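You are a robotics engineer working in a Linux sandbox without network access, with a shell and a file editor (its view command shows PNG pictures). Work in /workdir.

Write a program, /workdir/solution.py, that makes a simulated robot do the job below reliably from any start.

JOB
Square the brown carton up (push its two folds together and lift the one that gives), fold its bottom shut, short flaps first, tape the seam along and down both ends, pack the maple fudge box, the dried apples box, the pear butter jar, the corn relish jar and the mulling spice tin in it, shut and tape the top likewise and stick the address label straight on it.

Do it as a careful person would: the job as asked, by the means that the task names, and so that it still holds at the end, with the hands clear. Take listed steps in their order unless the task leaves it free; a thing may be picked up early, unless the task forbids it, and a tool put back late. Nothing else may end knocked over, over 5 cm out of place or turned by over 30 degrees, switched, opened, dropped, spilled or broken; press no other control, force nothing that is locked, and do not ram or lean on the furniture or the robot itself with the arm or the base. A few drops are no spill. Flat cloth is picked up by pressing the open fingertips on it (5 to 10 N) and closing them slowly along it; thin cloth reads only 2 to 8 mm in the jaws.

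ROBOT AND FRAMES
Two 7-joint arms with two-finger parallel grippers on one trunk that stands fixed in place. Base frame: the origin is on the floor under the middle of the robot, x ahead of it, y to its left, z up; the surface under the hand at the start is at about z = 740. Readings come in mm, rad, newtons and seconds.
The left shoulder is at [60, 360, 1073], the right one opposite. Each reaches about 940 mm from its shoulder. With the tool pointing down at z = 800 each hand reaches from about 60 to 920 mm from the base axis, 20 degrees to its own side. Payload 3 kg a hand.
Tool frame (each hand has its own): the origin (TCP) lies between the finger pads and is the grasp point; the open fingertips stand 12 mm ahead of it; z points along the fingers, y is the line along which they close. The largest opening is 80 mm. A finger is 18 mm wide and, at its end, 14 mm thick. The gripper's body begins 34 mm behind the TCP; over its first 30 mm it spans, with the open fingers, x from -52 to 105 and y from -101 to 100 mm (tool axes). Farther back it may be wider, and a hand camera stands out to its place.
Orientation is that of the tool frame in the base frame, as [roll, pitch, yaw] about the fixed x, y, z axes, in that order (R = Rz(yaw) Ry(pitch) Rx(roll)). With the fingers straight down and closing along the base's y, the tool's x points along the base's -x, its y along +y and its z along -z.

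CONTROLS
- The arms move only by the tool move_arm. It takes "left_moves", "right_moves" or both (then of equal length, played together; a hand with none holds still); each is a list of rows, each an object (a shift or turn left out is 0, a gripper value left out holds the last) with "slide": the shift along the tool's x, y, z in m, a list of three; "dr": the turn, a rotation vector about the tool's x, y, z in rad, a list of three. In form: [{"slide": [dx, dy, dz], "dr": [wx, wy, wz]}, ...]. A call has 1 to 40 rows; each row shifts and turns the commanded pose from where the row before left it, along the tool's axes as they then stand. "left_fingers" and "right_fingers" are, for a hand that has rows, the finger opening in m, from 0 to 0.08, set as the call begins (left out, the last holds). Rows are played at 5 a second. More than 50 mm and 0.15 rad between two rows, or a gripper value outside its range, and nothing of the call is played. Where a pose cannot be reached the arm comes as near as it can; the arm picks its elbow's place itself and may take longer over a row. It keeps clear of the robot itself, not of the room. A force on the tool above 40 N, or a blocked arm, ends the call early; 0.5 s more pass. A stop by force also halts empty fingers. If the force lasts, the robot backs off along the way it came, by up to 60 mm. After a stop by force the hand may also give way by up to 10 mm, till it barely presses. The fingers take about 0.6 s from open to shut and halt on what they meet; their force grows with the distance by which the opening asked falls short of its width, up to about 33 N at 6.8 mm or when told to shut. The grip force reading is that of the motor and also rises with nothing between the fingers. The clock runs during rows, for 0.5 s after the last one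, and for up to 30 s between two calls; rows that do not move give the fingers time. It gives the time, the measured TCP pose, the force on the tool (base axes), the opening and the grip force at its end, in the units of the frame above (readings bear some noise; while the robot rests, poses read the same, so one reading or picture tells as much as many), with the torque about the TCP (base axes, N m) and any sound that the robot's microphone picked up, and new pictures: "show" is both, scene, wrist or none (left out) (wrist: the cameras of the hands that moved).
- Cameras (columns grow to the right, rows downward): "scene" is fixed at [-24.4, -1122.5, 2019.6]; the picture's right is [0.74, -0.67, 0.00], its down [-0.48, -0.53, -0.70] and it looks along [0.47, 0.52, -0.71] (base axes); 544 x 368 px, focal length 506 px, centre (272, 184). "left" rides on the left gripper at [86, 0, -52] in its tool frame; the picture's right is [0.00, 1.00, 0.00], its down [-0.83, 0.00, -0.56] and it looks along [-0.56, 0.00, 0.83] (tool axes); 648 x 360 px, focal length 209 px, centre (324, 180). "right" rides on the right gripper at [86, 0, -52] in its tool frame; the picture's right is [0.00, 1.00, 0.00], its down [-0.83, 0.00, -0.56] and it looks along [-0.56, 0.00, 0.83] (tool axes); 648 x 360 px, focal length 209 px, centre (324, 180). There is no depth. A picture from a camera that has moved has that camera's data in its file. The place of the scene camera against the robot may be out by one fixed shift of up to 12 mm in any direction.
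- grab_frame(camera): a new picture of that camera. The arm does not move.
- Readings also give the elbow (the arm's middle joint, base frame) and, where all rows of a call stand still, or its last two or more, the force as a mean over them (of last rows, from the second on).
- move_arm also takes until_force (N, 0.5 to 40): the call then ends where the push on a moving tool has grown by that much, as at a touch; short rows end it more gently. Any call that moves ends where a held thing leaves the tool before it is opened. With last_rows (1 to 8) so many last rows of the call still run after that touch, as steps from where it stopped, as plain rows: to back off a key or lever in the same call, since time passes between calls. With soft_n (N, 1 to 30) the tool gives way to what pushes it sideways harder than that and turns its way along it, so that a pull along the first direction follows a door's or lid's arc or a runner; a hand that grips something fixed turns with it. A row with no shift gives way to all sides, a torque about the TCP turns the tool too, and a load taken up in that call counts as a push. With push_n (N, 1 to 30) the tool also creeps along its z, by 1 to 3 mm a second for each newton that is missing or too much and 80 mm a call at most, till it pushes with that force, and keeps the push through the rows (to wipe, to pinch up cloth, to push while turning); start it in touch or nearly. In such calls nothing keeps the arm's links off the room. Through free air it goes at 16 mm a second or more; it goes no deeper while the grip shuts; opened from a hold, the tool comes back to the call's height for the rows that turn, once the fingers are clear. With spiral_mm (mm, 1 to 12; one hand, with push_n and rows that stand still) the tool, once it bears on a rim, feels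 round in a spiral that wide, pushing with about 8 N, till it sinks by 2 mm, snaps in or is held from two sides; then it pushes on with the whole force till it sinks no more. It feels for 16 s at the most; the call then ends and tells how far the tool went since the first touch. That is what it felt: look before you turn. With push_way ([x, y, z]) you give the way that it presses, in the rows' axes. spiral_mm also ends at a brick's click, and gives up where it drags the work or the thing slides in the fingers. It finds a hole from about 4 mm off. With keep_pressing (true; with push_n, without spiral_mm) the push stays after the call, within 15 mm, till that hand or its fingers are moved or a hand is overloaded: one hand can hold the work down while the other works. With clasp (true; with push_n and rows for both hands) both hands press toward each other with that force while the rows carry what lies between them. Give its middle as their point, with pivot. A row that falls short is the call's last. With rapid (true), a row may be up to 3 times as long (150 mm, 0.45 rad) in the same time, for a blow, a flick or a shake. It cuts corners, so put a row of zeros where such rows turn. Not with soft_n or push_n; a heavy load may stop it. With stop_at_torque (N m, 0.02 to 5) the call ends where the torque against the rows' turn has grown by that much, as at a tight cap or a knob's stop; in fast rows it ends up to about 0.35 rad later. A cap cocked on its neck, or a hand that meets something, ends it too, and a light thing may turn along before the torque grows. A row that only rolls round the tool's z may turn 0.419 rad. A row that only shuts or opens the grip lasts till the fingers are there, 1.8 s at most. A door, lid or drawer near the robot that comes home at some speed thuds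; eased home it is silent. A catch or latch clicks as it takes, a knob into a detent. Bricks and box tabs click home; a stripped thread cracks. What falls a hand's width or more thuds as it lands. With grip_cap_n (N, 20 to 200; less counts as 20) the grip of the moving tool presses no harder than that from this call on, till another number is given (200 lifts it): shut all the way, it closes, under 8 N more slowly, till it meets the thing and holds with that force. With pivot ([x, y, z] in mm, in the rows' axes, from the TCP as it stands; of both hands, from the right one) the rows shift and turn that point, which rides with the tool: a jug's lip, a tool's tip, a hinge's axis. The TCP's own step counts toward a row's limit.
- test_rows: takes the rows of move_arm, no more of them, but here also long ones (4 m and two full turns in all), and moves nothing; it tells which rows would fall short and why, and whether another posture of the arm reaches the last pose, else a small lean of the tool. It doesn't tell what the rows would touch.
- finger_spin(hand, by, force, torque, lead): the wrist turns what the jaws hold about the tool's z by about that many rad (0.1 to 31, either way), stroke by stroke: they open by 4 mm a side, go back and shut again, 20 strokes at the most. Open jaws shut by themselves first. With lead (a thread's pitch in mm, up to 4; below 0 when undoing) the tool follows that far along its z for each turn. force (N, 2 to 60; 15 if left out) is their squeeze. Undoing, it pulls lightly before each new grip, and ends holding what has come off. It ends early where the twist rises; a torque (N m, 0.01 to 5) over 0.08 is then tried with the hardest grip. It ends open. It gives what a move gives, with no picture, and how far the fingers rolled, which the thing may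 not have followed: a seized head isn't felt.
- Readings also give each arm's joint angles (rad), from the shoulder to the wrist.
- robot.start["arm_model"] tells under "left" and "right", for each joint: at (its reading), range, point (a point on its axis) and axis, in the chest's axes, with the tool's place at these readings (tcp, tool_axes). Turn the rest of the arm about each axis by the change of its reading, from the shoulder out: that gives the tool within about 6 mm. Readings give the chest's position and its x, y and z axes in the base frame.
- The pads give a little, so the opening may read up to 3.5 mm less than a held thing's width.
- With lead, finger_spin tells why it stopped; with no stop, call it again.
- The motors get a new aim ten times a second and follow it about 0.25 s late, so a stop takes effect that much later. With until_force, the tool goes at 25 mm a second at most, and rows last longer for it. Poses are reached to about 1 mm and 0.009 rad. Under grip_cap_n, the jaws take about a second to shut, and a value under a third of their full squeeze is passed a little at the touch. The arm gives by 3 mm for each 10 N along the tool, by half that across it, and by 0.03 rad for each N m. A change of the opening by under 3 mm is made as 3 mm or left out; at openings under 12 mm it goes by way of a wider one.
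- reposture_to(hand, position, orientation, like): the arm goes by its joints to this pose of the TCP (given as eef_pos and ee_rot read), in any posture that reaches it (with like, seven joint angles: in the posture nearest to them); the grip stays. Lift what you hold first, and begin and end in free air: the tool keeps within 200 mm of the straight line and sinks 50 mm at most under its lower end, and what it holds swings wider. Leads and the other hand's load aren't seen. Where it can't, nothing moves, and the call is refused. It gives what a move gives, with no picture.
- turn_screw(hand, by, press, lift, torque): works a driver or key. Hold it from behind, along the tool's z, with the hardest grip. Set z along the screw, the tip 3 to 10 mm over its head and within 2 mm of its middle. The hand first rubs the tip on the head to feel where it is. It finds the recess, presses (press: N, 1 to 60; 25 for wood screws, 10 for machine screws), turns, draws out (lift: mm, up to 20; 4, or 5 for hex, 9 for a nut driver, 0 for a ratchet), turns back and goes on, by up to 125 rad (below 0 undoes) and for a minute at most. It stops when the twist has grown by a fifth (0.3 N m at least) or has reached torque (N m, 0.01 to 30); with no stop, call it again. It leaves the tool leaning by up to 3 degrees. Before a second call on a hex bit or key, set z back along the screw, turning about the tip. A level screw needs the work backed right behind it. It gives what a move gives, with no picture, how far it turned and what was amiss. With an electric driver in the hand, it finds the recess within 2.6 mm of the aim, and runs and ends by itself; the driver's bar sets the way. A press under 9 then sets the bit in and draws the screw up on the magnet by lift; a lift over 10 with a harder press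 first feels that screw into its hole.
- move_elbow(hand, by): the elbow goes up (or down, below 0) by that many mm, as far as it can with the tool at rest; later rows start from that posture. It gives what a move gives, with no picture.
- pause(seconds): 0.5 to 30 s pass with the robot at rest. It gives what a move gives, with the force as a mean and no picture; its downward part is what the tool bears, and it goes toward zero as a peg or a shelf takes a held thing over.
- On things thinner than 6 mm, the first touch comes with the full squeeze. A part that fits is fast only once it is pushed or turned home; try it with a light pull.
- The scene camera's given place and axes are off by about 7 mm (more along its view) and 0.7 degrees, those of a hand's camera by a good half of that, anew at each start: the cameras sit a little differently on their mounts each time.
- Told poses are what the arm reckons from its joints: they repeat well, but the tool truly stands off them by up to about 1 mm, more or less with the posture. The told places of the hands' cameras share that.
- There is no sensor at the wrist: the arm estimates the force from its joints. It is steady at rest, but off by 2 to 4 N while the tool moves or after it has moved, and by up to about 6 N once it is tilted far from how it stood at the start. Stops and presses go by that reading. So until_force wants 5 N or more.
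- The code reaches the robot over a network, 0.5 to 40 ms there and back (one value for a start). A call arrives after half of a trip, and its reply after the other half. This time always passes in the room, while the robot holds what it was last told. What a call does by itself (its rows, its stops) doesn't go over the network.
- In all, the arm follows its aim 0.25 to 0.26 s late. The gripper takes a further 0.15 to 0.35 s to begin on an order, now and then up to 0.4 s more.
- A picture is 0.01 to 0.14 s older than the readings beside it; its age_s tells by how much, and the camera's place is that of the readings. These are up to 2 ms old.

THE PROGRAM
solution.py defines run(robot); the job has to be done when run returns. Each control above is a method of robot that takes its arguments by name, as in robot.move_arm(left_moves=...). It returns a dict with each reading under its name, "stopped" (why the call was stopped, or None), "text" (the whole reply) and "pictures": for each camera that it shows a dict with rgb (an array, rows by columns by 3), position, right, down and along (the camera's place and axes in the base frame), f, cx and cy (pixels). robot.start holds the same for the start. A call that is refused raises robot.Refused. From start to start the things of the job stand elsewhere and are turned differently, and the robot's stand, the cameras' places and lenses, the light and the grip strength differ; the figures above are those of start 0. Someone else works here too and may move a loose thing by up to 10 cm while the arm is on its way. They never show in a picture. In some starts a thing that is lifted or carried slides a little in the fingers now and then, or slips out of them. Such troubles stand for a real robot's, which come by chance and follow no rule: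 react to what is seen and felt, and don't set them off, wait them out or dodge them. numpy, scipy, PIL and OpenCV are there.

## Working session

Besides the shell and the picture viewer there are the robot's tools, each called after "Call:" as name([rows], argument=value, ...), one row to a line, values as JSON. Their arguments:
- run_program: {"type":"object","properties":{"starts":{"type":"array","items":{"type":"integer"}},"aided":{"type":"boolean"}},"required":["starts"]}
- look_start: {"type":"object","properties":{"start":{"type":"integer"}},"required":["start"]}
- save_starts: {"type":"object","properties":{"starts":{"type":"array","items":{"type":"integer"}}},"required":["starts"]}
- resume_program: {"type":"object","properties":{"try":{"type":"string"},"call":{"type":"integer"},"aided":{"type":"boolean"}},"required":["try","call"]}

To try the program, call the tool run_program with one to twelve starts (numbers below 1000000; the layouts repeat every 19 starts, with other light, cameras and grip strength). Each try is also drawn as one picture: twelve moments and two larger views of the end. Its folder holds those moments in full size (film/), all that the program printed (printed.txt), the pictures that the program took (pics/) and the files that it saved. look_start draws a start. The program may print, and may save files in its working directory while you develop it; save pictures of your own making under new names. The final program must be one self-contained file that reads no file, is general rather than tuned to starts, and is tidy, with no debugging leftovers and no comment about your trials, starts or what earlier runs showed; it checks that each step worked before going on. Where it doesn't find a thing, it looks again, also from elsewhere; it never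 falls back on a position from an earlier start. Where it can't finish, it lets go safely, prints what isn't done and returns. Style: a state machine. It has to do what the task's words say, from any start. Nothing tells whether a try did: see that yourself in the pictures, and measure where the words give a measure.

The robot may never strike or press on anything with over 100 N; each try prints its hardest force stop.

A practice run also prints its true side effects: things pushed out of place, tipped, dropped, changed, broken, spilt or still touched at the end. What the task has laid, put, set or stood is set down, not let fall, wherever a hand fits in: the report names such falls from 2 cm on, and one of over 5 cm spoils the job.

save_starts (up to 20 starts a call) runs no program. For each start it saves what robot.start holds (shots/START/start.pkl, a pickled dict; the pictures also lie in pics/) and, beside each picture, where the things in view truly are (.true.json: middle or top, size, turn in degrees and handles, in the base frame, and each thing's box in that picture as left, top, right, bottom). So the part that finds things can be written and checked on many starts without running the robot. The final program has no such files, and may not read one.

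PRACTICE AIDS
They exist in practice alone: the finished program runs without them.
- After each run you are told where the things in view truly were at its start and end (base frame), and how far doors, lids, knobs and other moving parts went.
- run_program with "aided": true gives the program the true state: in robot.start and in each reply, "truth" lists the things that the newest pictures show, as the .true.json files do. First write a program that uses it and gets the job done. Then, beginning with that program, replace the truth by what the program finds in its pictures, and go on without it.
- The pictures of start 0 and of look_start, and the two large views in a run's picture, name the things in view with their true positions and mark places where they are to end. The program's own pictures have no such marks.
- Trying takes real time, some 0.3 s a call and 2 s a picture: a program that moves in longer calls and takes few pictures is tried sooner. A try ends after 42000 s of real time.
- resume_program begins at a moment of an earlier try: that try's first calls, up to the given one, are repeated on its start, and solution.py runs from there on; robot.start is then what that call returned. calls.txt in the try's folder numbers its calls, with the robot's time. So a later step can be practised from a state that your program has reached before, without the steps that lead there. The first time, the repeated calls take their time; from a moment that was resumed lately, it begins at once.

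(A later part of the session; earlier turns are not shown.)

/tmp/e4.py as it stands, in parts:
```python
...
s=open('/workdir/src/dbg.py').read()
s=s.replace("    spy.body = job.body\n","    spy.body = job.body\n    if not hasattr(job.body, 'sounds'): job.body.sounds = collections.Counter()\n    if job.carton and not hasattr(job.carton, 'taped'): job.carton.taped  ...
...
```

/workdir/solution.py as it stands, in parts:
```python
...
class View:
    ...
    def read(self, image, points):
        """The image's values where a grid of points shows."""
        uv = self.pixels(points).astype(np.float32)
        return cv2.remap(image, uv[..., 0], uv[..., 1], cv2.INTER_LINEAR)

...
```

View /workdir/runs/108_start96/film.png

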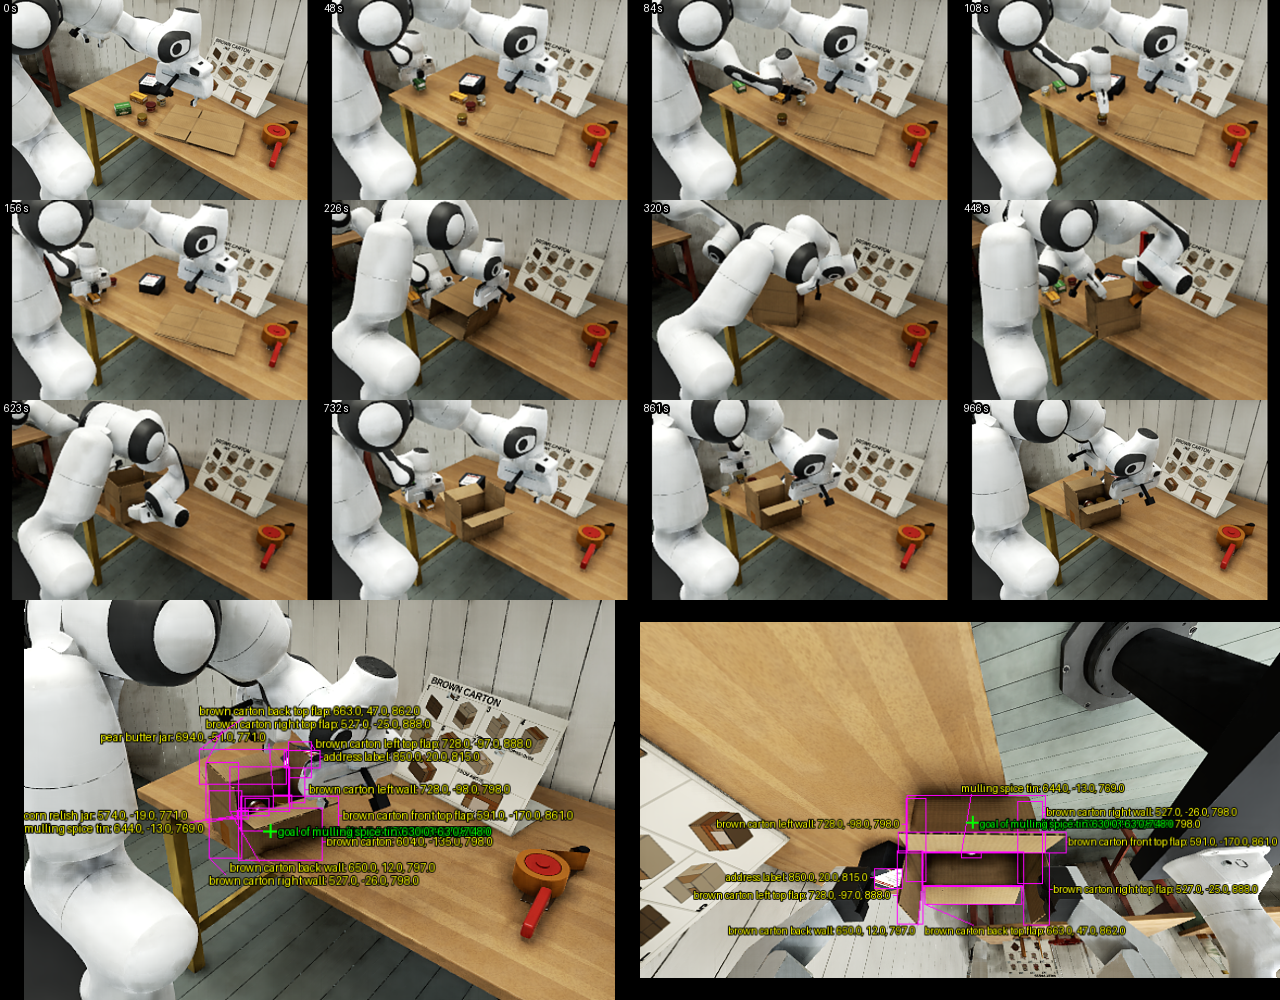

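```bash
cd /workdir && cat src/10_geom.py src/45_body.py
```

```text
import collections
import contextlib
import copy
import functools
import itertools
import math
import re

import cv2
import numpy as np
from scipy import ndimage, optimize, spatial
from scipy.spatial.transform import Rotation

LEFT, RIGHT = "left", "right"
HANDS = (LEFT, RIGHT)
EX, EY, EZ = np.eye(3)
TABLE = 740.0
TIP = 12.0


# ---------------------------------------------------------------- geometry

def vec(*values):
    return np.array(values, float)


def unit(v):
    v = np.asarray(v, float)
    return v / np.linalg.norm(v)


def turn(axis, degrees):
    """Rotation matrix about an axis."""
    return Rotation.from_rotvec(unit(axis) * math.radians(degrees)).as_matrix()


def heading(degrees):
    """Level unit vector at this yaw."""
    return vec(math.cos(math.radians(degrees)), math.sin(math.radians(degrees)), 0)


def yaw_of(v):
    return math.degrees(math.atan2(v[1], v[0]))


def wrap(degrees, period=360.0):
    return (degrees + period / 2) % period - period / 2


def axes(z, x=None, y=None):
    """Tool axes from the fingers' direction and a hint for x or y."""
    z = unit(z)
    if x is None:
        x = np.cross(y, z)
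    x = np.asarray(x, float)
    x = unit(x - z * (x @ z))
    return np.column_stack([x, np.cross(z, x), z])


def down(yaw=0.0, tilt=0.0):
    """Fingers down with the camera looking toward this yaw, and tilted that way."""
    return turn(heading(yaw - 90), tilt) @ axes(-EZ, -heading(yaw))


def sin_cos(degrees):
    return math.sin(math.radians(degrees)), math.cos(math.radians(degrees))


class Pose:
    """A rigid frame: origin p in mm and axes R."""

    def __init__(self, p=(0, 0, 0), R=np.eye(3)):
        self.p = np.array(p, float)
        self.R = np.array(R, float)

    def __matmul__(self, other):
        if isinstance(other, Pose):
            return Pose(self.p + self.R @ other.p, self.R @ other.R)
        return np.asarray(other, float) @ self.R.T + self.p

    def inv(self):
        return Pose(-self.R.T @ self.p, self.R.T)

    def at(self, *point):
        return self @ vec(*point)

    def moved(self, shift):
        return Pose(self.p + shift, self.R)

    def ahead(self, mm):
        return self.moved(self.R[:, 2] * mm)

    def raised(self, z):
        return Pose((self.p[0], self.p[1], z), self.R)

    def swung(self, centre, axis, degrees):
        R = turn(axis, degrees)
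        return Pose(centre + R @ (self.p - centre), R @ self.R)

    def gap(self, other):
        """Distance in mm and angle in degrees to another pose."""
        angle = Rotation.from_matrix(self.R.T @ other.R).magnitude()
        return float(np.linalg.norm(self.p - other.p)), math.degrees(angle)

    def toward(self, other, share):
        rotvec = Rotation.from_matrix(self.R.T @ other.R).as_rotvec()
        R = self.R @ Rotation.from_rotvec(rotvec * share).as_matrix()
        return Pose(self.p + (other.p - self.p) * share, R)

    @property
    def yaw(self):
        return yaw_of(self.R[:, 0])


def level(x, y, z, yaw):
    return Pose((x, y, z), turn(EZ, yaw))


def tips_at(point, R, edge=0.0, inset=0.0):
    """The tool pose with the fingertips at a point; edge picks a spot across their width."""
    return Pose(point - R @ vec(edge, 0, TIP - inset), R)


class Chain:
    """Kinematics of one arm, from the model that the robot gives."""

    def __init__(self, model, chest):
        self.rest = np.array(model["at"])
        self.low, self.high = np.array(model["range"]).T
        self.points = chest @ np.array(model["point"])
        self.axes = np.array([unit(chest.R @ a) for a in model["axis"]])
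        tool = Rotation.from_matrix(np.array(model["tool_axes"]).T).as_matrix()
        self.tool = chest @ Pose(model["tcp"], tool)

    def forward(self, q):
        """Tool pose, joint points and joint axes at these angles."""
        turns = Rotation.from_rotvec(self.axes * (q - self.rest)[:, None]).as_matrix()
        R, p = np.eye(3), np.zeros(3)
        points, joint_axes = np.empty((7, 3)), np.empty((7, 3))
        for i in range(7):
            points[i], joint_axes[i] = R @ self.points[i] + p, R @ self.axes[i]
            R = R @ turns[i]
            p = points[i] - R @ self.points[i]
        return Pose(p, R) @ self.tool, points, joint_axes

    def solve(self, goal, q, margin=0.06, rounds=40):
        """Joint angles near q that reach the goal, or None."""
        q = np.array(q, float)
        low, high = self.low + margin, self.high - margin
        high[3], low[3] = self.high[3] - margin, 0.55
        for _ in range(rounds):
            tool, points, joint_axes = self.forward(q)
            twist = Rotation.from_matrix(goal.R @ tool.R.T).as_rotvec()
            error = np.r_[(goal.p - tool.p) / 300, twist]
            if np.abs(error).max() < 2e-3:
                return q
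            J = np.vstack([np.cross(joint_axes, tool.p - points).T / 300, joint_axes.T])
            for _ in range(2):
                step = J.T @ np.linalg.solve(J @ J.T + 2e-3 * np.eye(6), error)
                J = J * ~(((q <= low) & (step < 0)) | ((q >= high) & (step > 0)))
            q = np.clip(q + step * min(1, 0.4 / max(np.abs(step).max(), 1e-9)), low, high)
        return None


# ---------------------------------------------------------------- the robot

REST = {LEFT: Pose((520, 330, 1060), down(0)), RIGHT: Pose((540, -480, 1060), down(0))}
REST_JOINTS = np.radians([0, 0, 0, 130, 0, 50, 0])
MIDDLE_YAW = {LEFT: -75.0, RIGHT: 50.0}
YAW_RANGE = 150.0


class Trouble(Exception):
    """A step did not work as planned."""


def rows_through(poses):
    """The rows that take a tool from the first of these poses through the others."""
    steps = [a.inv() @ b for a, b in zip(poses, poses[1:])]
    return [{"slide": (step.p / 1000).tolist(), "dr": Rotation.from_matrix(step.R).as_rotvec().tolist()}
            for step in steps]


class Body:
    """The two arms, moved along poses given in the base frame."""

    def __init__(self, robot):
        self.robot = robot
        self.state = robot.start
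        self.aim = {hand: self.pose(hand) for hand in HANDS}
        self.sounds = collections.Counter()
        chest = Pose(robot.start["chest position"])
        self.chain = {hand: Chain(robot.start["arm_model"][hand], chest) for hand in HANDS}

    def pose(self, hand):
        R = Rotation.from_euler("xyz", self.state[hand + "_ee_rot"]).as_matrix()
        return Pose(self.state[hand + "_eef_pos"], R)

    def force(self, hand):
        return np.array(self.state[hand + "_contact_force"])

    def width(self, hand):
        return self.state[hand + "_width"]

    def squeezes(self, hand):
        return self.state[hand + "_grasp_force"] > 8

    def joints(self, hand):
        return np.array(self.state[hand + "_joint angles"])

    def reaches(self, hand, pose, spare=0.0):
        """Whether a hand reaches a pose with so many mm to spare."""
        if abs(wrap(look_yaw(pose) - MIDDLE_YAW[hand])) > YAW_RANGE:
            return False
        chain = self.chain[hand]
        return chain.solve(pose.moved(unit(pose.p - chain.points[1]) * spare), REST_JOINTS) is not None

    def can_go(self, hand, *poses):
        """Asks the robot whether a hand could go through these poses from where it is."""
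        answer = self.robot.test_rows(**{hand + "_moves": rows_through([self.aim[hand], *poses])})
        return "fall short" not in answer["text"]

    def solids(self, hand):
        """The gripper, then the wrist and the forearm."""
        tool = self.pose(hand)
        points = self.chain[hand].forward(self.joints(hand))[1]
        forearm = points[3] - points[5]
        return hand_solids(self.width(hand), tool) + [
            drum(0, 0, 55, -270, -100, tool),
            drum(0, 0, 70, -70, np.linalg.norm(forearm), Pose(points[5], axes(forearm, EZ)))]

    def settle(self, *hands):
        """In free air, takes the measured poses as the commanded ones."""
        for hand in hands:
            self.aim[hand] = self.pose(hand)

    def play(self, tracks, fingers=None, **options):
        """Plays one pose a row for each hand; gives False if a touch that was asked for ended it."""
        count = len(next(iter(tracks.values())))
        for first in range(0, count, 40):
            call = dict(options)
            for hand, poses in tracks.items():
                stretch = poses[first:first + 40]
                call[hand + "_moves"] = rows_through([self.aim[hand], *stretch])
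                self.aim[hand] = stretch[-1]
                if fingers and hand in fingers and first == 0:
                    call[hand + "_fingers"] = fingers[hand] / 1000
            self.state = self.robot.move_arm(**call)
            for line in re.findall("^heard.*", self.state["text"], re.MULTILINE):
                self.sounds.update(re.findall("[a-z]+", line))
            short = "short by" in self.state["text"]
            if short or self.state["stopped"]:
                self.settle(*tracks)
                if short or "until_force" not in options:
                    raise Trouble("a move was cut short: %s" % (self.state["stopped"] or "out of reach"))
                return False
        return True

    def follow(self, paths, step=40.0, swing=8.0, **options):
        """Moves hands through equally many waypoints, by step mm and swing degrees a row at most."""
        tracks = {hand: [] for hand in paths}
        last = {hand: self.aim[hand] for hand in paths}
        for waypoints in zip(*paths.values()):
            gaps = [last[hand].gap(pose) for hand, pose in zip(paths, waypoints)]
            rows = max(1, *(math.ceil(max(mm / step, deg / swing) - 1e-6) for mm, deg in gaps))
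            for hand, pose in zip(paths, waypoints):
                tracks[hand] += [last[hand].toward(pose, (i + 1) / rows) for i in range(rows)]
                last[hand] = pose
        return self.play(tracks, **options)

    def together(self, keys, **options):
        """Moves both hands through a list of {hand: pose}."""
        return self.follow({hand: [key[hand] for key in keys] for hand in HANDS}, **options)

    def go(self, hand, *poses, opening=None, **options):
        fingers = None if opening is None else {hand: opening}
        return self.follow({hand: poses}, fingers=fingers, **options)

    def shift(self, hand, by, **options):
        return self.go(hand, self.aim[hand].moved(by), **options)

    def travel(self, poses, height, **options):
        """Takes one or both hands up to a height, over, and slowly down to these poses."""
        rows = max(1, *(math.ceil((height - pose.p[2]) / 13) for pose in poses.values()))
        paths = {}
        for hand, pose in poses.items():
            first, last = (end.raised(max(end.p[2], height)) for end in (self.aim[hand], pose))
            paths[hand] = [first, halfway(hand, first, last)] + [last.toward(pose, i / rows) for i in range(rows + 1)]
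        self.follow(paths, **options)
        self.settle(*poses)

    def rest(self, hand, pose=None, like=REST_JOINTS):
        """Goes by the joints, through free air, to a pose in the usual posture or in one like another."""
        pose = pose or REST[hand]
        solved = self.chain[hand].solve(pose, like)
        self.state = self.robot.reposture_to(
            hand=hand, position=pose.p.tolist(), like=(like if solved is None else solved).tolist(),
            orientation=Rotation.from_matrix(pose.R).as_euler("xyz").tolist())
        self.settle(hand)

    def wait(self, seconds):
        self.state = self.robot.pause(seconds=seconds)

    def grip(self, hand, opening, **options):
        """Sets the opening with the hand at rest, and gives the width that results."""
        self.play({hand: [self.aim[hand]] * 3}, {hand: opening}, **options)
        return self.width(hand)


def look_yaw(pose):
    """The yaw that a hand faces, as down() takes it."""
    return yaw_of(pose.R[:, 1]) - 90


def halfway(hand, first, last):
    """The pose between two others, the wrist turning the way it can."""
    a, b = (wrap(look_yaw(end) - MIDDLE_YAW[hand]) for end in (first, last))
    return first.swung(first.p, EZ, (b - a) / 2).toward(last.swung(last.p, EZ, (a - b) / 2), 0.5)


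class Eyes:
    """The hands' cameras, corrected for their mounts and their colour casts."""

    def __init__(self, body):
        self.body = body
        self.mount = {hand: Pose() for hand in HANDS}
        self.gain = {hand: np.ones(3) for hand in HANDS}

    def shoot(self, hand):
        picture = self.body.robot.grab_frame(camera=hand)["pictures"][hand]
        other = RIGHT if hand == LEFT else LEFT
        return hand, picture, self.body.solids(hand)[:8] + self.body.solids(other)

    def develop(self, shot):
        hand, picture, robot_parts = shot
        view = View(picture, self.mount[hand], self.gain[hand])
        view.cover(robot_parts)
        return view

    def look(self, *hands, hidden=()):
        views = [self.develop(self.shoot(hand)) for hand in hands]
        for view in views:
            view.cover(hidden)
        return views

    def calibrate(self, shots, tools):
        """Takes shots of the table, each with its tool pose and opening; tells whether it worked."""
        views = [self.develop(shot) for shot in shots]
        mounts = find_mounts([(shot[0], view, *tool) for shot, view, tool in zip(shots, views, tools)])
        if mounts is None:
            return False
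        grid = table_grid(np.arange(600, 900, 6), np.arange(-600, 280, 6), TABLE)
        for hand in HANDS:
            wood = np.vstack([view.read(view.rgb, grid)[view.read(view.free, grid) > 0]
                              for shot, view in zip(shots, views) if shot[0] == hand])
            self.mount[hand] = self.mount[hand] @ mounts[hand]
            self.gain[hand] = self.gain[hand] * WOOD / np.median(wood, 0)
        return True
```

```bash
cd /workdir && cat src/40_things.py
```

```text
# ---------------------------------------------------------------- the things of the job

# A colour is its tones against the wood, from shade to glare, and how far they may stray.
YELLOW = [(-0.15, 0.07, -0.45), (0.15, 0.0, -0.38)], (0.22, 0.10, 0.13)
GREEN = [(-0.40, -0.68, -0.15), (0.0, -0.55, -0.15)], (0.35, 0.20, 0.20)
GOLD = [(-0.5, 0.0, -0.38), (-0.05, -0.06, -0.30), (0.32, -0.13, -0.14)], (0.22, 0.09, 0.10)
SILVER = [(-0.2, -0.19, 0.30), (0.2, -0.20, 0.33), (0.55, -0.21, 0.38)], (0.22, 0.10, 0.12)
WHITE = [(0.35, -0.19, 0.35)], (0.28, 0.10, 0.13)
MAROON = [(-1.25, 0.52, 0.30), (-0.85, 0.38, 0.32), (-0.5, 0.19, 0.36)], (0.28, 0.17, 0.13)
RED = [(-0.45, 0.85, 0.27)], (0.40, 0.28, 0.20)
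TIMBER = [(0.0, 0.0, 0.0)], (0.60, 0.10, 0.13)

HALF_LONG, HALF_WIDE, BOARD, FLAP = 105.0, 75.0, 3.5, 75.0
LONG_HINGE, SHORT_HINGE = 55.6, 52.0
STRAIGHT, SHUT = (0, 0, 0, 0), (90, 90, 90, 90)
RIGHT_SIDE, FAR_END, LEFT_SIDE, NEAR_END = range(4)

LABEL_LONG, LABEL_WIDE, LABEL_HIGH = 114.0, 76.0, 75.0
ROLLER, ROLLER_RADIUS = vec(238, -33, 29.5), 10.0
# The tool's pose in the gun's frame. The handle and the roll bear on the palm, which steadies the gun.
GUN_GRIP = Pose((45.3, 0, 12.3), down(0, 3))


def gun_solids(frame=Pose()):
    """The tape gun on its side, in a frame under its handle: handle, hub, roll, roller."""
    return [block((-58, -10, 14), (68, 10, 46), frame), drum(129.5, 28, 38, 8, 56.5, frame),
            drum(129.5, 28, 53, 8, 56, frame), drum(238, -33, 10, 3, 55, frame)]


def feeder_solids(frame=Pose()):
    """The label and its feeder, in a frame under the label's free end."""
    half = LABEL_WIDE / 2
    return [block((0, -half, LABEL_HIGH - 0.3), (LABEL_LONG, half, LABEL_HIGH), frame),
            block((23, -59, 0), (141, 59, LABEL_HIGH - 1), frame)]


class Shape(collections.namedtuple("Shape", "kind length width height colour")):
    """A box, a standing drum or a lying drum (a roll), in a frame on the table under its middle."""

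    def bounds(self, frame=Pose()):
        if self.kind == "drum":
            return [drum(0, 0, self.width / 2, 0, self.height, frame)]
        half = vec(self.length, self.width, 0) / 2
        return [block(-half, half + (0, 0, self.height), frame)]

    def solids(self, frame=Pose()):
        if self.kind != "roll":
            return self.bounds(frame)
        axis = frame @ Pose(EZ * self.height / 2, turn(EX, 90))
        return [drum(0, 0, self.height / 2, -self.width / 2, self.width / 2, axis)]

    def toppled(self):
        """The other ways in which the thing may come to lie."""
        _, length, width, height, colour = self
        if self.kind == "box":
            return [Shape("box", length, height, width, colour), Shape("box", width, height, length, colour)]
        return [Shape("roll", width, height, width, None), self._replace(colour=None)]


class Good:
    """One of the things to be packed."""

    def __init__(self, name, *shape):
        self.name = name
        self.upright = self.shape = Shape(*shape)
        self.frame = None
        self.packed = self.fallen = False

    def solids(self, frame=None):
        return self.shape.bounds(frame or self.frame)


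def the_goods():
    return [Good("maple fudge box", "box", 85, 48, 36, YELLOW),
            Good("dried apples box", "box", 75, 50, 44, GREEN),
            Good("mulling spice tin", "drum", 54, 54, 40, MAROON),
            Good("corn relish jar", "drum", 48, 48, 47, SILVER),
            Good("pear butter jar", "drum", 48, 48, 47, GOLD)]


def carton_solids(frame, skew, upper, lower):
    """Four walls, four upper and four lower flaps, round the z of a frame in their middle.

    Sides come in the order +y, -x, -y, +x; a flap is straight at 0 and shut at 90 degrees.
    """
    a, b = EX * HALF_LONG, heading(skew) * HALF_WIDE
    walls, flaps = [], {1: [], -1: []}
    for k, (middle, way) in enumerate(((b, -a), (-a, -b), (-b, a), (a, b))):
        half, hinge = np.linalg.norm(way), SHORT_HINGE if k % 2 else LONG_HINGE
        side = frame @ level(*middle, yaw_of(way))
        walls.append(block((-half, -BOARD, -hinge), (half, 0, hinge), side))
        for up, angle in ((1, upper[k]), (-1, lower[k])):
            fold = side @ Pose((0, -BOARD / 2, up * hinge), turn(EX, -up * angle))
            flaps[up].append(block((3 - half, -BOARD / 2, 0), (half - 3, BOARD / 2, up * FLAP), fold))
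    return walls + flaps[1] + flaps[-1]


def lying_solids(opened):
    """The carton on its front wall, in a frame under that wall's middle, x toward the far fold."""
    middle = vec(0, 0, BOARD) + HALF_WIDE * turn(EY, -opened)[:, 0]
    return carton_solids(Pose(middle, np.column_stack([-EX, -EZ, -EY])), opened, STRAIGHT, STRAIGHT)


class Carton:
    """The standing carton; its frame is on the table under it, x along the seam toward the robot."""

    def __init__(self, frame, skew):
        self.frame, self.skew = frame, skew
        self.upper, self.lower = list(STRAIGHT), STRAIGHT
        self.taped = False

    @property
    def middle(self):
        return LONG_HINGE + (FLAP if self.lower == STRAIGHT else BOARD / 2)

    @property
    def top(self):
        """The height of the shut long flaps over the table."""
        return self.middle + LONG_HINGE + BOARD / 2

    @property
    def upper_end(self):
        return "top" if self.lower == SHUT else "bottom"

    def solids(self, frame=Pose()):
        return carton_solids(frame @ Pose(EZ * self.middle), self.skew, self.upper, self.lower)

    def over(self, x, y, height=0.0):
        """A point given from the middle of the shut top."""
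        return self.frame.at(x, y, self.top + height)

    def inward(self, side):
        """The yaw that points from a side to the middle."""
        return self.frame.yaw - 90 + 90 * side

    def on_flap(self, side, angle, radius, along=0.0, face=1):
        """A point on the outer (1) or inner (-1) face of an upper flap, were it at this angle."""
        s, c = sin_cos(angle)
        reach, hinge = (HALF_LONG, SHORT_HINGE) if side % 2 else (HALF_WIDE, LONG_HINGE)
        out = reach + BOARD / 2 - radius * s + face * BOARD / 2 * c
        up = self.middle + hinge + radius * c + face * BOARD / 2 * s
        return self.frame.at(along, 0, up) - heading(self.inward(side)) * out

    def flap_support(self, views, side, angle, spread):
        """How well an upper flap's edges would show at this angle."""
        trial = copy.copy(self)
        trial.upper = self.upper[:side] + [angle] + self.upper[side + 1:]
        others = trial.solids()
        flap = others.pop(4 + side)
        score, length = edge_score([flap], self.frame, views, 8.0, others, spread)
        return score * length / (length + 150)

    def measure(self, views, reach, flaps, skews):
        """Fits the place, the skew and the flaps {side: (low, high)}; gives the fit's score."""
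        self.frame, _ = fit(self.solids(), self.frame, views, reach, 6 + reach / 5, 10.0)
        for spread, step in ((1, 3.0), (0, 1.0)):
            for side, (low, high) in flaps.items():
                if not spread:
                    low, high = self.upper[side] - 3, self.upper[side] + 3
                self.upper[side] = max(np.arange(low, high + 0.1, step),
                                       key=lambda angle: self.flap_support(views, side, angle, spread))
            found = []
            for self.skew in self.skew + step * np.array(skews):
                found.append((*fit(self.solids(), self.frame, views, 0, 2, 10.0, keep=1), self.skew))
            self.frame, score, self.skew = max(found, key=lambda result: result[1])
        return score

    def tape_shown(self, views):
        """The shares of the seam and of the two ends below it that differ from the board beside them."""
        seam, depths = self.frame.R[:, 0], range(-12, -40, -3)
        runs = [(EZ, [(x, 0) for x in range(-95, 96, 10)])]
        runs += [(seam * end, [((HALF_LONG + BOARD) * end, depth) for depth in depths]) for end in (-1, 1)]
        shares = []
        for normal, line in runs:
            grid = np.array([[self.over(x, y, height) for x, height in line] for y in (-45, -10, 10, 45)])
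            taped = np.zeros(len(line), bool)
            for view in views:
                if unit(view.frame.p - grid.mean((0, 1))) @ normal > 0.15:
                    contrast = np.tensordot(vec(-1, 1, 1, -1) / 2, view.read(view.tones(), grid), 1)
                    differs = np.linalg.norm(contrast * (0.25, 1, 0.5), axis=1) > 0.05
                    taped |= differs & view.read(view.free, grid).all(0)
            shares.append(taped.mean())
        return shares

    def find_label(self, views):
        """The frame under the middle of a label on the top, in the carton's own, or None."""
        half = vec(LABEL_LONG, LABEL_WIDE, 0) / 2
        sheet = [block(EZ * (self.top - 0.3) - half, EZ * self.top + half)]
        x, y, _ = self.frame.p
        _, frame = find_shape(views, sheet, sheet, WHITE, (x - 70, x + 70, y - 70, y + 70),
                              self.frame.yaw + np.arange(-30, 31, 3.0))
        return frame and self.frame.inv() @ frame


# ---------------------------------------------------------------- finding them

def likeness(tones, colour):
    """How much tones look like a colour; the colour None stands for anything but wood."""
    if colour is None:
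        return 1 - likeness(tones, TIMBER) ** 0.5
    samples, stray = map(np.float32, colour)
    return np.exp(-0.5 * np.min([(((tones - sample) / stray) ** 2).sum(-1) for sample in samples], 0))


def colour_map(views, colour, grid):
    """How much the points of a grid look like a colour, and in how many views they show."""
    sight = np.array([view.read(view.free, grid) > 0 for view in views])
    like = np.array([view.read(likeness(view.tones(), colour), grid) for view in views])
    return (like * sight).sum(0) / np.maximum(sight.sum(0), 1), sight.sum(0)


def colour_places(views, faces, colour, area, yaws, taken=(), keep=3):
    """Where in an area (x0, x1, y0, y1) the tops of these solids match a colour: (match, frame)."""
    cell = 2.0
    reach = max(np.linalg.norm(face.corners[:, :2], axis=1).max() for face in faces) + 12
    rim = math.ceil(reach / cell)
    xs, ys = (np.arange(low - rim * cell, high + rim * cell, cell) for low, high in (area[:2], area[2:]))
    top = max(face.corners[:, 2].max() for face in faces)
    grid = table_grid(xs, ys, TABLE + top)
    like = colour_map(views, colour, grid)[0].astype(np.float32)
    for solid in taken:
        like[solid.distance(grid * (1, 1, 0) + (0, 0, solid.corners[:, 2].mean())) < 2] = 0
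    local = table_grid(*[np.arange(-rim, rim + 1) * cell] * 2, 0)
    scores = []
    for yaw in yaws:
        spots = local @ turn(EZ, yaw)
        outside = np.min([(spots @ face.normals[:-2].T - face.offsets[:-2]).max(-1) for face in faces], 0)
        inner, band = outside < -1, (outside > 3) & (outside < 10)
        scores.append(cv2.filter2D(like, -1, inner / inner.sum() - 0.8 * band / band.sum()))
    best, which = np.max(scores, 0)[rim:-rim, rim:-rim], np.argmax(scores, 0)[rim:-rim, rim:-rim]
    peaks = np.argwhere((best == ndimage.maximum_filter(best, 15)) & (best > 0.15))
    peaks = sorted(peaks, key=lambda p: -best[p[0], p[1]])[:keep]
    return [(best[i, j], level(xs[i + rim], ys[j + rim], TABLE, yaws[which[i, j]])) for i, j in peaks]


def find_shape(views, solids, faces, colour, area, yaws, taken=()):
    """A thing known by its shape and the colour of some top faces: (sureness, frame or None)."""
    found = [(0.9, None)]
    for match, frame in colour_places(views, faces, colour, area, yaws, taken):
        swing = yaws[1] - yaws[0] if len(yaws) > 1 else 0
        frame, score = fit(solids, frame, views, 3 if colour else 12, swing if colour else 45 * bool(swing), keep=1)
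        score *= min(1, edge_score(solids, frame, views)[1] / 250)
        if score > 0.38:
            found.append((match + score, frame))
    return max(found, key=lambda pair: pair[0])


def find_good(views, shape, area, taken=()):
    yaws = [0] if shape.kind == "drum" else np.arange(-90, 90, 7.5)
    return find_shape(views, shape.solids(), shape.bounds(), shape.colour, area, yaws, taken)


def find_gun(views, area):
    return find_shape(views, gun_solids(), gun_solids()[:2], RED, area, np.arange(-180, 180, 5.0))[1]


def find_label(views, area):
    """The frame under the label's free end, x along the label, or None."""
    middle = Pose((LABEL_LONG / 2, 0, 0))
    sheet = [block((-LABEL_LONG / 2, -LABEL_WIDE / 2, 0), (LABEL_LONG / 2, LABEL_WIDE / 2, LABEL_HIGH))]
    found = [fit(feeder_solids(), frame @ level(0, 0, 0, half_turn) @ middle.inv(), views, 15, 8)
             for _, frame in colour_places(views, sheet, WHITE, area, np.arange(-90, 90, 6.0), keep=2)
             for half_turn in (0, 180)]
    frame, score = max(found, key=lambda pair: pair[1], default=(None, 0))
    return fit(feeder_solids()[:1], frame, views, 3, 2, keep=1)[0] if score > 0.5 else None


def find_flat_carton(views, area):
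    """Looks for the two dark slots of the flat carton, then for its edges."""
    xs, ys = np.arange(area[0] - 140, area[1] + 140, 2.0), np.arange(area[2] - 140, area[3] + 140, 2.0)
    grid = table_grid(xs, ys, TABLE + 3 * BOARD)
    wood, sight = colour_map(views, TIMBER, grid)
    dark = np.max([view.read(-view.tones()[..., 0] * view.free, grid) for view in views], 0)
    lines = np.clip(cv2.morphologyEx(dark, cv2.MORPH_TOPHAT, np.ones((9, 9), np.uint8)), 0, 0.8)
    local = table_grid(*[np.arange(-70, 71) * 2.0] * 2, 0)
    places = []
    for yaw in np.arange(-180, 0, 2.0):
        x, y, _ = np.abs(np.moveaxis(local @ turn(EZ, yaw), 2, 0))
        slots, board = (x < 3) & (y > 58) & (y < 128), (x < 100) & (y < 120) & (x > 12)
        score = cv2.filter2D(lines, -1, slots / slots.sum() - board / board.sum())
        score *= cv2.filter2D(wood.astype(np.float32), -1, board / board.sum())
        i, j = np.unravel_index(score[70:-70, 70:-70].argmax(), (len(xs) - 140, len(ys) - 140))
        places.append((score[i + 70, j + 70], level(xs[i + 70], ys[j + 70], TABLE, yaw)))
    slot = Pose((HALF_LONG - 2 * HALF_WIDE, 0, 0))
    found = [fit(lying_solids(2), frame @ level(0, 0, 0, half_turn) @ slot, views, 9, 2, 10, keep=2)
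             for _, frame in sorted(places, key=lambda pair: -pair[0])[:2] for half_turn in (0, 180)]
    frame, score = max(found, key=lambda pair: pair[1])
    return frame if score > 0.3 else None


def find_lying_carton(views, frame, angles, reach):
    """The carton lying near a frame, opened by one of these angles: (frame, angle, score)."""
    found = [(*fit(lying_solids(angle), frame, views, reach, 3 + reach / 9, 10.0, keep=3), angle) for angle in angles]
    frame, _, angle = max(found, key=lambda result: result[1])
    found = [(*fit(lying_solids(angle + more), frame, views, 3, 1, 10.0, keep=1), angle + more)
             for more in (-2, -1, 0, 1, 2)]
    frame, score, angle = max(found, key=lambda result: result[1])
    return frame, angle, score


def find_table_edges(views):
    """The x of the table's front edge and the y of its left edge."""
    xs, ys = np.arange(400, 960, 2.0), np.arange(-700, 700, 2.0)
    grid = table_grid(xs, ys, TABLE)
    bare = np.zeros(grid.shape[:2])
    for view in views:
        _, red, blue = np.moveaxis(view.read(view.tones(), grid), 2, 0)
        bare += np.where((blue - red > 0.3) & (blue > 0.16), 1, -0.5) * (view.read(view.free, grid) > 0)
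    off = np.sign(bare)
    front = np.cumsum(off[:, (ys > -500) & (ys < 250)].sum(1))
    left = np.cumsum(off[xs > xs[front.argmax()]].sum(0)[::-1])
    return xs[front.argmax()] + 1, ys[::-1][left.argmax()] - 1
```

```bash
cd /workdir && cat src/30_vision.py
```

```text
# ---------------------------------------------------------------- solids

class Solid:
    """A convex outline, drawn out from low to high along the z of its frame."""

    def __init__(self, frame, outline, low, high):
        count = len(outline)
        self.corners = frame @ np.vstack([np.c_[outline, np.full(count, z)] for z in (low, high)])
        along = np.roll(outline, -1, 0) - outline
        sides = np.c_[along[:, 1], -along[:, 0], np.zeros(count)]
        sides /= np.linalg.norm(sides, axis=1, keepdims=True)
        self.normals = np.vstack([sides, -EZ, EZ]) @ frame.R.T
        self.offsets = (self.corners @ self.normals.T).max(0)
        i = np.arange(count)
        j = (i + 1) % count
        self.ends = np.vstack([np.c_[i, j], np.c_[i, j] + count, np.c_[j, j + count]])
        self.faces = np.vstack([np.c_[i, 0 * i + count], np.c_[i, 0 * i + count + 1], np.c_[i, j]])

    def edges(self, eye, spacing):
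        """Points on the edges that show from the eye, and their directions."""
        facing = (self.normals @ eye > self.offsets)[self.faces]
        sharp = (self.normals[self.faces[:, 0]] * self.normals[self.faces[:, 1]]).sum(1) < 0.7
        shown = (facing[:, 0] != facing[:, 1]) | (facing.all(1) & sharp)
        points, ways = [np.empty((0, 3))], [np.empty((0, 3))]
        for a, b in self.corners[self.ends[shown]]:
            length = np.linalg.norm(b - a)
            if length > 4:
                count = max(1, round(length / spacing))
                points.append(a + np.outer((np.arange(count) + 0.5) / count, b - a))
                ways.append(np.tile((b - a) / length, (count, 1)))
        return np.vstack(points), np.vstack(ways)

    def hides(self, eye, points):
        """Which of the points lie in or behind this solid, seen from the eye."""
        rate = (points - eye) @ self.normals.T
        share = (self.offsets - 0.3 - self.normals @ eye) / np.where(rate == 0, 1e-9, rate)
        enter = np.where(rate < 0, share, 0).max(1)
        leave = np.where(rate >= 0, share, 1).min(1)
        return enter < np.minimum(leave, 1)

    def distance(self, points):
        """How far the points are outside, at least; below zero inside."""
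        return (points @ self.normals.T - self.offsets).max(-1)

    def wire(self):
        """Points along all edges."""
        return np.vstack([np.linspace(a, b, 2 + int(np.linalg.norm(b - a) / 10))
                          for a, b in self.corners[self.ends]])


def block(low, high, frame=Pose()):
    low, high = np.minimum(low, high), np.maximum(low, high)
    outline = [(low[0], low[1]), (high[0], low[1]), (high[0], high[1]), (low[0], high[1])]
    return Solid(frame, np.array(outline, float), low[2], high[2])


def drum(x, y, radius, low, high, frame=Pose()):
    angles = np.linspace(0, 2 * math.pi, 24, endpoint=False)
    return Solid(frame, np.c_[np.cos(angles), np.sin(angles)] * radius + (x, y), low, high)


def clearance(these, those, enough=30.0):
    """The least gap between two lists of solids, counted up to enough."""
    least = enough
    for a, b in itertools.product(these, those):
        apart = np.maximum(a.corners.min(0) - b.corners.max(0), b.corners.min(0) - a.corners.max(0))
        if apart.max() < least:
            least = min(least, a.distance(b.wire).min(), b.distance(a.wire).min())
    return least


def hand_solids(opening, frame=Pose()):
    """The gripper: pads, fingers, body, the box on its back and the camera."""
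    half = opening / 2
    parts = [((-10, s * half, -12), (10, s * (half + 15), 12)) for s in (1, -1)]
    parts += [((-11, s * half, -25), (11, s * (half + 21), -12)) for s in (1, -1)]
    parts += [((-11, s * half, -38), (11, s * (half + 28), -25)) for s in (1, -1)]
    parts += [((-18, -102, -58), (18, 102, -36)), ((-31, -102, -102), (31, 102, -58)),
              ((-52, -15, -82), (-28, 15, -48)), ((75, -16, -106), (112, 16, -52))]
    return [block(low, high, frame) for low, high in parts]


# ---------------------------------------------------------------- pictures

WOOD = vec(205, 155, 95)
WAYS = 12


class View:
    """One picture, with the place of its camera."""

    def __init__(self, picture, mount=Pose(), gain=1.0):
        R = np.column_stack([picture[key] for key in ("right", "down", "along")])
        self.frame = Pose(picture["position"], Rotation.from_matrix(R).as_matrix()) @ mount
        self.f, self.centre = picture["f"], vec(picture["cx"], picture["cy"]) - 0.5
        self.rgb = np.asarray(picture["rgb"], np.float32) * np.float32(gain)
        self.free = np.zeros(self.rgb.shape[:2], np.uint8)
        self.free[2:-2, 2:-2] = 1
        self.maps = {}

    def pixels(self, points):
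        local = (points - self.frame.p) @ self.frame.R
        depth = local[..., 2:]
        uv = local[..., :2] / np.maximum(depth, 5) * self.f + self.centre
        return np.where(depth > 5, uv, -1000)

    def rays(self, uv):
        local = np.c_[(uv - self.centre) / self.f, np.ones(len(uv))]
        return local / np.linalg.norm(local, axis=1, keepdims=True) @ self.frame.R.T

    def cover(self, solids):
        """Takes the pixels that these solids fill out of the picture."""
        for solid in solids:
            uv = self.pixels(solid.wire)
            uv = np.clip(uv[uv[:, 0] != -1000], -5000, 5000)
            if len(uv) > 2:
                hull = cv2.convexHull(uv.astype(np.int32))
                cv2.fillConvexPoly(self.free, hull, 0)
                cv2.polylines(self.free, [hull], True, 0, 7)

    def read(self, image, points):
        """The image's values where a grid of points shows."""
        uv = self.pixels(points).astype(np.float32)
        return cv2.remap(image, uv[..., 0], uv[..., 1], cv2.INTER_LINEAR)

    def tones(self):
        """Brightness, redness and blueness, as logarithms against the wood."""
        if "tones" not in self.maps:
            r, g, b = np.moveaxis(np.log((self.rgb + 20) / (WOOD + 20)), 2, 0)
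            self.maps["tones"] = np.dstack([(r + 2 * g + b) / 4, r - g, b - g]).astype(np.float32)
        return self.maps["tones"]

    def edge_maps(self, spread):
        """For each direction, how clearly (0 to 255) an edge runs within spread pixels."""
        if spread not in self.maps:
            if spread:
                size = np.ones((2 * spread + 1,) * 2, np.uint8)
                maps = [cv2.GaussianBlur(cv2.dilate(m, size), (0, 0), 0.6 * spread)
                        for m in self.edge_maps(0)]
            else:
                steps = np.array([self.steps(math.pi * k / WAYS) for k in range(WAYS)])
                clear = np.maximum(steps - 0.6 * np.roll(steps, WAYS // 2, 0), 0)
                maps = np.tanh(np.log1p(clear / (3 * np.median(steps) + 0.002)) / 2) * self.free * 255
            self.maps[spread] = np.array(maps, np.uint8)
        return self.maps[spread]

    def steps(self, angle):
        x, y = np.meshgrid(np.arange(-6, 7), np.arange(-6, 7))
        along = x * math.cos(angle) + y * math.sin(angle)
        across = y * math.cos(angle) - x * math.sin(angle)
        kernel = across * np.exp(-along ** 2 / 12 - across ** 2 / 1.3)
        change = cv2.filter2D(self.tones(), -1, kernel / (kernel * across).sum())
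        return np.sqrt(change ** 2 @ np.float32([1, 2, 2]))


def table_grid(xs, ys, z):
    x, y = np.meshgrid(xs, ys, indexing="ij")
    return np.dstack([x, y, np.full(x.shape, z)]).astype(float)


# ---------------------------------------------------------------- camera mounts

PAD_MIDDLE = vec(0, 5.2, 1.7)


def find_pads(views, guesses):
    """The middles of the black pads: what stays dark in all of a hand's pictures."""
    brightest = np.max([view.rgb.max(2) for view in views], 0)
    dark = ndimage.binary_opening(brightest < 0.42 * np.median(brightest), iterations=2)
    labels, count = ndimage.label(ndimage.binary_fill_holes(dark))
    blobs = [np.argwhere(labels == i + 1)[:, ::-1] for i in range(count)]
    middles = [blob.mean(0) for blob in blobs if 800 < len(blob) < 2800]
    found = [[m for m in middles if np.linalg.norm(m - guess) < 45] for guess in guesses]
    return np.vstack(found) if all(len(near) == 1 for near in found) else None


def table_features(view):
    """Corner features of the table top, rectified so that they match between views."""
    grid = table_grid(np.arange(450, 1150), np.arange(-850, 450), TABLE + 15)
    grey = view.read(np.clip(view.rgb.mean(2), 0, 255), grid).astype(np.uint8)
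    free = view.read(cv2.erode(view.free, np.ones((9, 9), np.uint8)), grid)
    keys, codes = cv2.SIFT_create(2500, contrastThreshold=0.015).detectAndCompute(grey, free)
    spots = np.array([(450 + key.pt[1], key.pt[0] - 850, TABLE + 15) for key in keys])
    return spots.reshape(-1, 3), codes


def matched_rays(views):
    """For each two views, their indices and the rays (camera axes) to features in both."""
    features = [table_features(view) for view in views]
    for i, j in itertools.combinations(range(len(views)), 2):
        (a, a_codes), (b, b_codes) = features[i], features[j]
        if min(len(a), len(b)) < 10:
            continue
        near = (spatial.distance.cdist(a, b) < 60).astype(np.uint8)
        matches = [m[0] for m in cv2.BFMatcher().knnMatch(a_codes, b_codes, 2, mask=near)
                   if len(m) == 2 and m[0].distance < min(260, 0.7 * m[1].distance)]
        if matches:
            spots = a[[m.queryIdx for m in matches]], b[[m.trainIdx for m in matches]]
            yield [(k, views[k].rays(views[k].pixels(p)) @ views[k].frame.R)
                   for k, p in zip((i, j), spots)]


def find_mounts(shots):
    """How the hands' cameras truly sit against their told places, or None.

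    shots holds (hand, view, tool pose, opening). The pads fix where a camera is,
    features seen from two places fix how it is turned.
    """
    views = [shot[1] for shot in shots]
    pads = {}
    for hand in HANDS:
        own = [shot for shot in shots if shot[0] == hand]
        _, view, tool, opening = own[0]
        places = tool @ ((PAD_MIDDLE + (0, opening / 2, 0)) * np.array([(1, -1, 1), (1, 1, 1)]))
        seen = find_pads([shot[1] for shot in own], view.pixels(places))
        if seen is None:
            return None
        pads[hand] = view, places, seen
    pairs = list(matched_rays(views))

    def mounts_of(x):
        return {hand: Pose(v[:3], Rotation.from_rotvec(np.radians(v[3:])).as_matrix())
                for hand, v in zip(HANDS, x.reshape(2, 6))}

    def misfit(x):
        mounts = mounts_of(x)
        frames = [view.frame @ mounts[hand] for hand, view, _, _ in shots]
        parts = [x / np.tile([10, 10, 10, 0.3, 0.3, 0.3], 2)]
        for hand, (view, places, seen) in pads.items():
            local = (view.frame @ mounts[hand]).inv() @ places
            parts.append(4 * (local[:, :2] / local[:, 2:] * view.f + view.centre - seen).ravel())
        for (i, a_rays), (j, b_rays) in pairs:
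            normal = np.cross(a_rays @ frames[i].R.T, b_rays @ frames[j].R.T)
            gap = normal @ (frames[j].p - frames[i].p) / np.linalg.norm(normal, axis=1)
            parts.append(np.sign(gap) * np.sqrt(0.3 * np.log1p((gap / tolerance) ** 2)))
        return np.concatenate(parts)

    x = np.zeros(12)
    for tolerance in (20, 3, 1):
        x = optimize.least_squares(misfit, x).x
    return mounts_of(x)


# ---------------------------------------------------------------- fitting shapes

def outline(solids, frame, view, spacing, screens=()):
    """The visible edge points of a shape, in its own frame, and their ways in the picture."""
    eye = frame.inv() @ view.frame.p
    points, ways = map(np.vstack, zip(*(solid.edges(eye, spacing) for solid in solids)))
    shown = np.ones(len(points), bool)
    for solid in (*solids, *screens):
        shown &= ~solid.hides(eye, points)
    points, ways = points[shown], ways[shown]
    run = view.pixels(frame @ (points + ways)) - view.pixels(frame @ points)
    return points, np.round(np.arctan2(run[:, 1], run[:, 0]) * WAYS / math.pi).astype(int) % WAYS


def support(view, points, ways, spread):
    """Edge strength at rows of points, and which of them are in sight."""
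    maps = view.edge_maps(spread)
    height, width = view.free.shape
    uv = np.clip(view.pixels(points), 0, (width - 1, height - 1)).astype(np.float32)
    u, v = uv[..., 0], uv[..., 1]
    strength = cv2.remap(maps.reshape(-1, width), u, v + np.float32(ways * height), cv2.INTER_LINEAR)
    sight = cv2.remap(view.free, u, v, cv2.INTER_NEAREST)
    return strength * sight / np.float32(255), sight


def edge_score(solids, frame, views, spacing=6.0, screens=(), spread=0):
    """Mean edge strength on the shape's outline, and the length of it that is in sight."""
    total = count = 0.0
    for view in views:
        points, ways = outline(solids, frame, view, spacing, screens)
        if len(points):
            strength, sight = support(view, (frame @ points)[None], ways, spread)
            total, count = total + strength.sum(), count + sight.sum()
    return total / max(count, 1), count * spacing


def best_places(solids, frame, views, reach, step, turns, spread, spacing, keep=1):
    """The level places within reach of a frame where the shape's edges show best."""
    offsets = np.arange(-reach, reach + step / 2, step)
    shifts = table_grid(offsets, offsets, 0).reshape(-1, 1, 3)
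    scores = np.zeros((len(turns), len(shifts)))
    for row, degrees in zip(scores, turns):
        turned = frame.swung(frame.p, EZ, degrees)
        count = np.full(len(shifts), 10.0)
        for view in views:
            points, ways = outline(solids, turned, view, spacing)
            if len(points):
                strength, sight = support(view, turned @ points + shifts, ways, spread)
                row += strength.sum(1)
                count += sight.sum(1)
        row /= np.maximum(count, 0.85 * count[len(shifts) // 2])
    cube = scores.reshape(len(turns), len(offsets), len(offsets))
    peaks = np.flatnonzero(cube == ndimage.maximum_filter(cube, 3))
    peaks = peaks[np.argsort(-scores.flat[peaks])][:keep]
    return [frame.swung(frame.p, EZ, turns[k // len(shifts)]).moved(shifts[k % len(shifts), 0])
            for k in peaks]


def fit(solids, frame, views, reach, swing, spacing=6.0, keep=4):
    """Searches reach mm and swing degrees round a frame; gives the best frame and its score."""
    radius = max(np.linalg.norm(solid.corners[:, :2], axis=1).max() for solid in solids)
    per_mm = math.degrees(1 / radius)

    def turns(span, step):
        return np.arange(-math.ceil(span / step), math.ceil(span / step) + 1) * step

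    step = 3.0 if reach < 50 else 5.0
    results = []
    for place in best_places(solids, frame, views, math.ceil(reach / step) * step, step,
                             turns(swing, 1.5 * step * per_mm), 2, 2 * spacing, keep):
        for fine, spread in ((1.25, 1), (0.4, 0)):
            span = min(swing, 4 * fine * per_mm)
            place, = best_places(solids, place, views, 4 * fine, fine,
                                 turns(span, 1.34 * fine * per_mm), spread, spacing)
        results.append((place, edge_score(solids, place, views, spacing)[0]))
    return max(results, key=lambda result: result[1])
```

```bash
cd /workdir && cat src/[0-9]*.py > solution.py && cp solution.py final_v1.py && python3 -c "
import ast;s=open('solution.py').read();ast.parse(s);print(len(s.splitlines()),max(map(len,s.splitlines())))" && (python3 -m pyflakes solution.py 2>&1 | head); grep -n "open(\|truth\|pickle" solution.py
```

```text
2450 119
python3.13: No module named pyflakes
```

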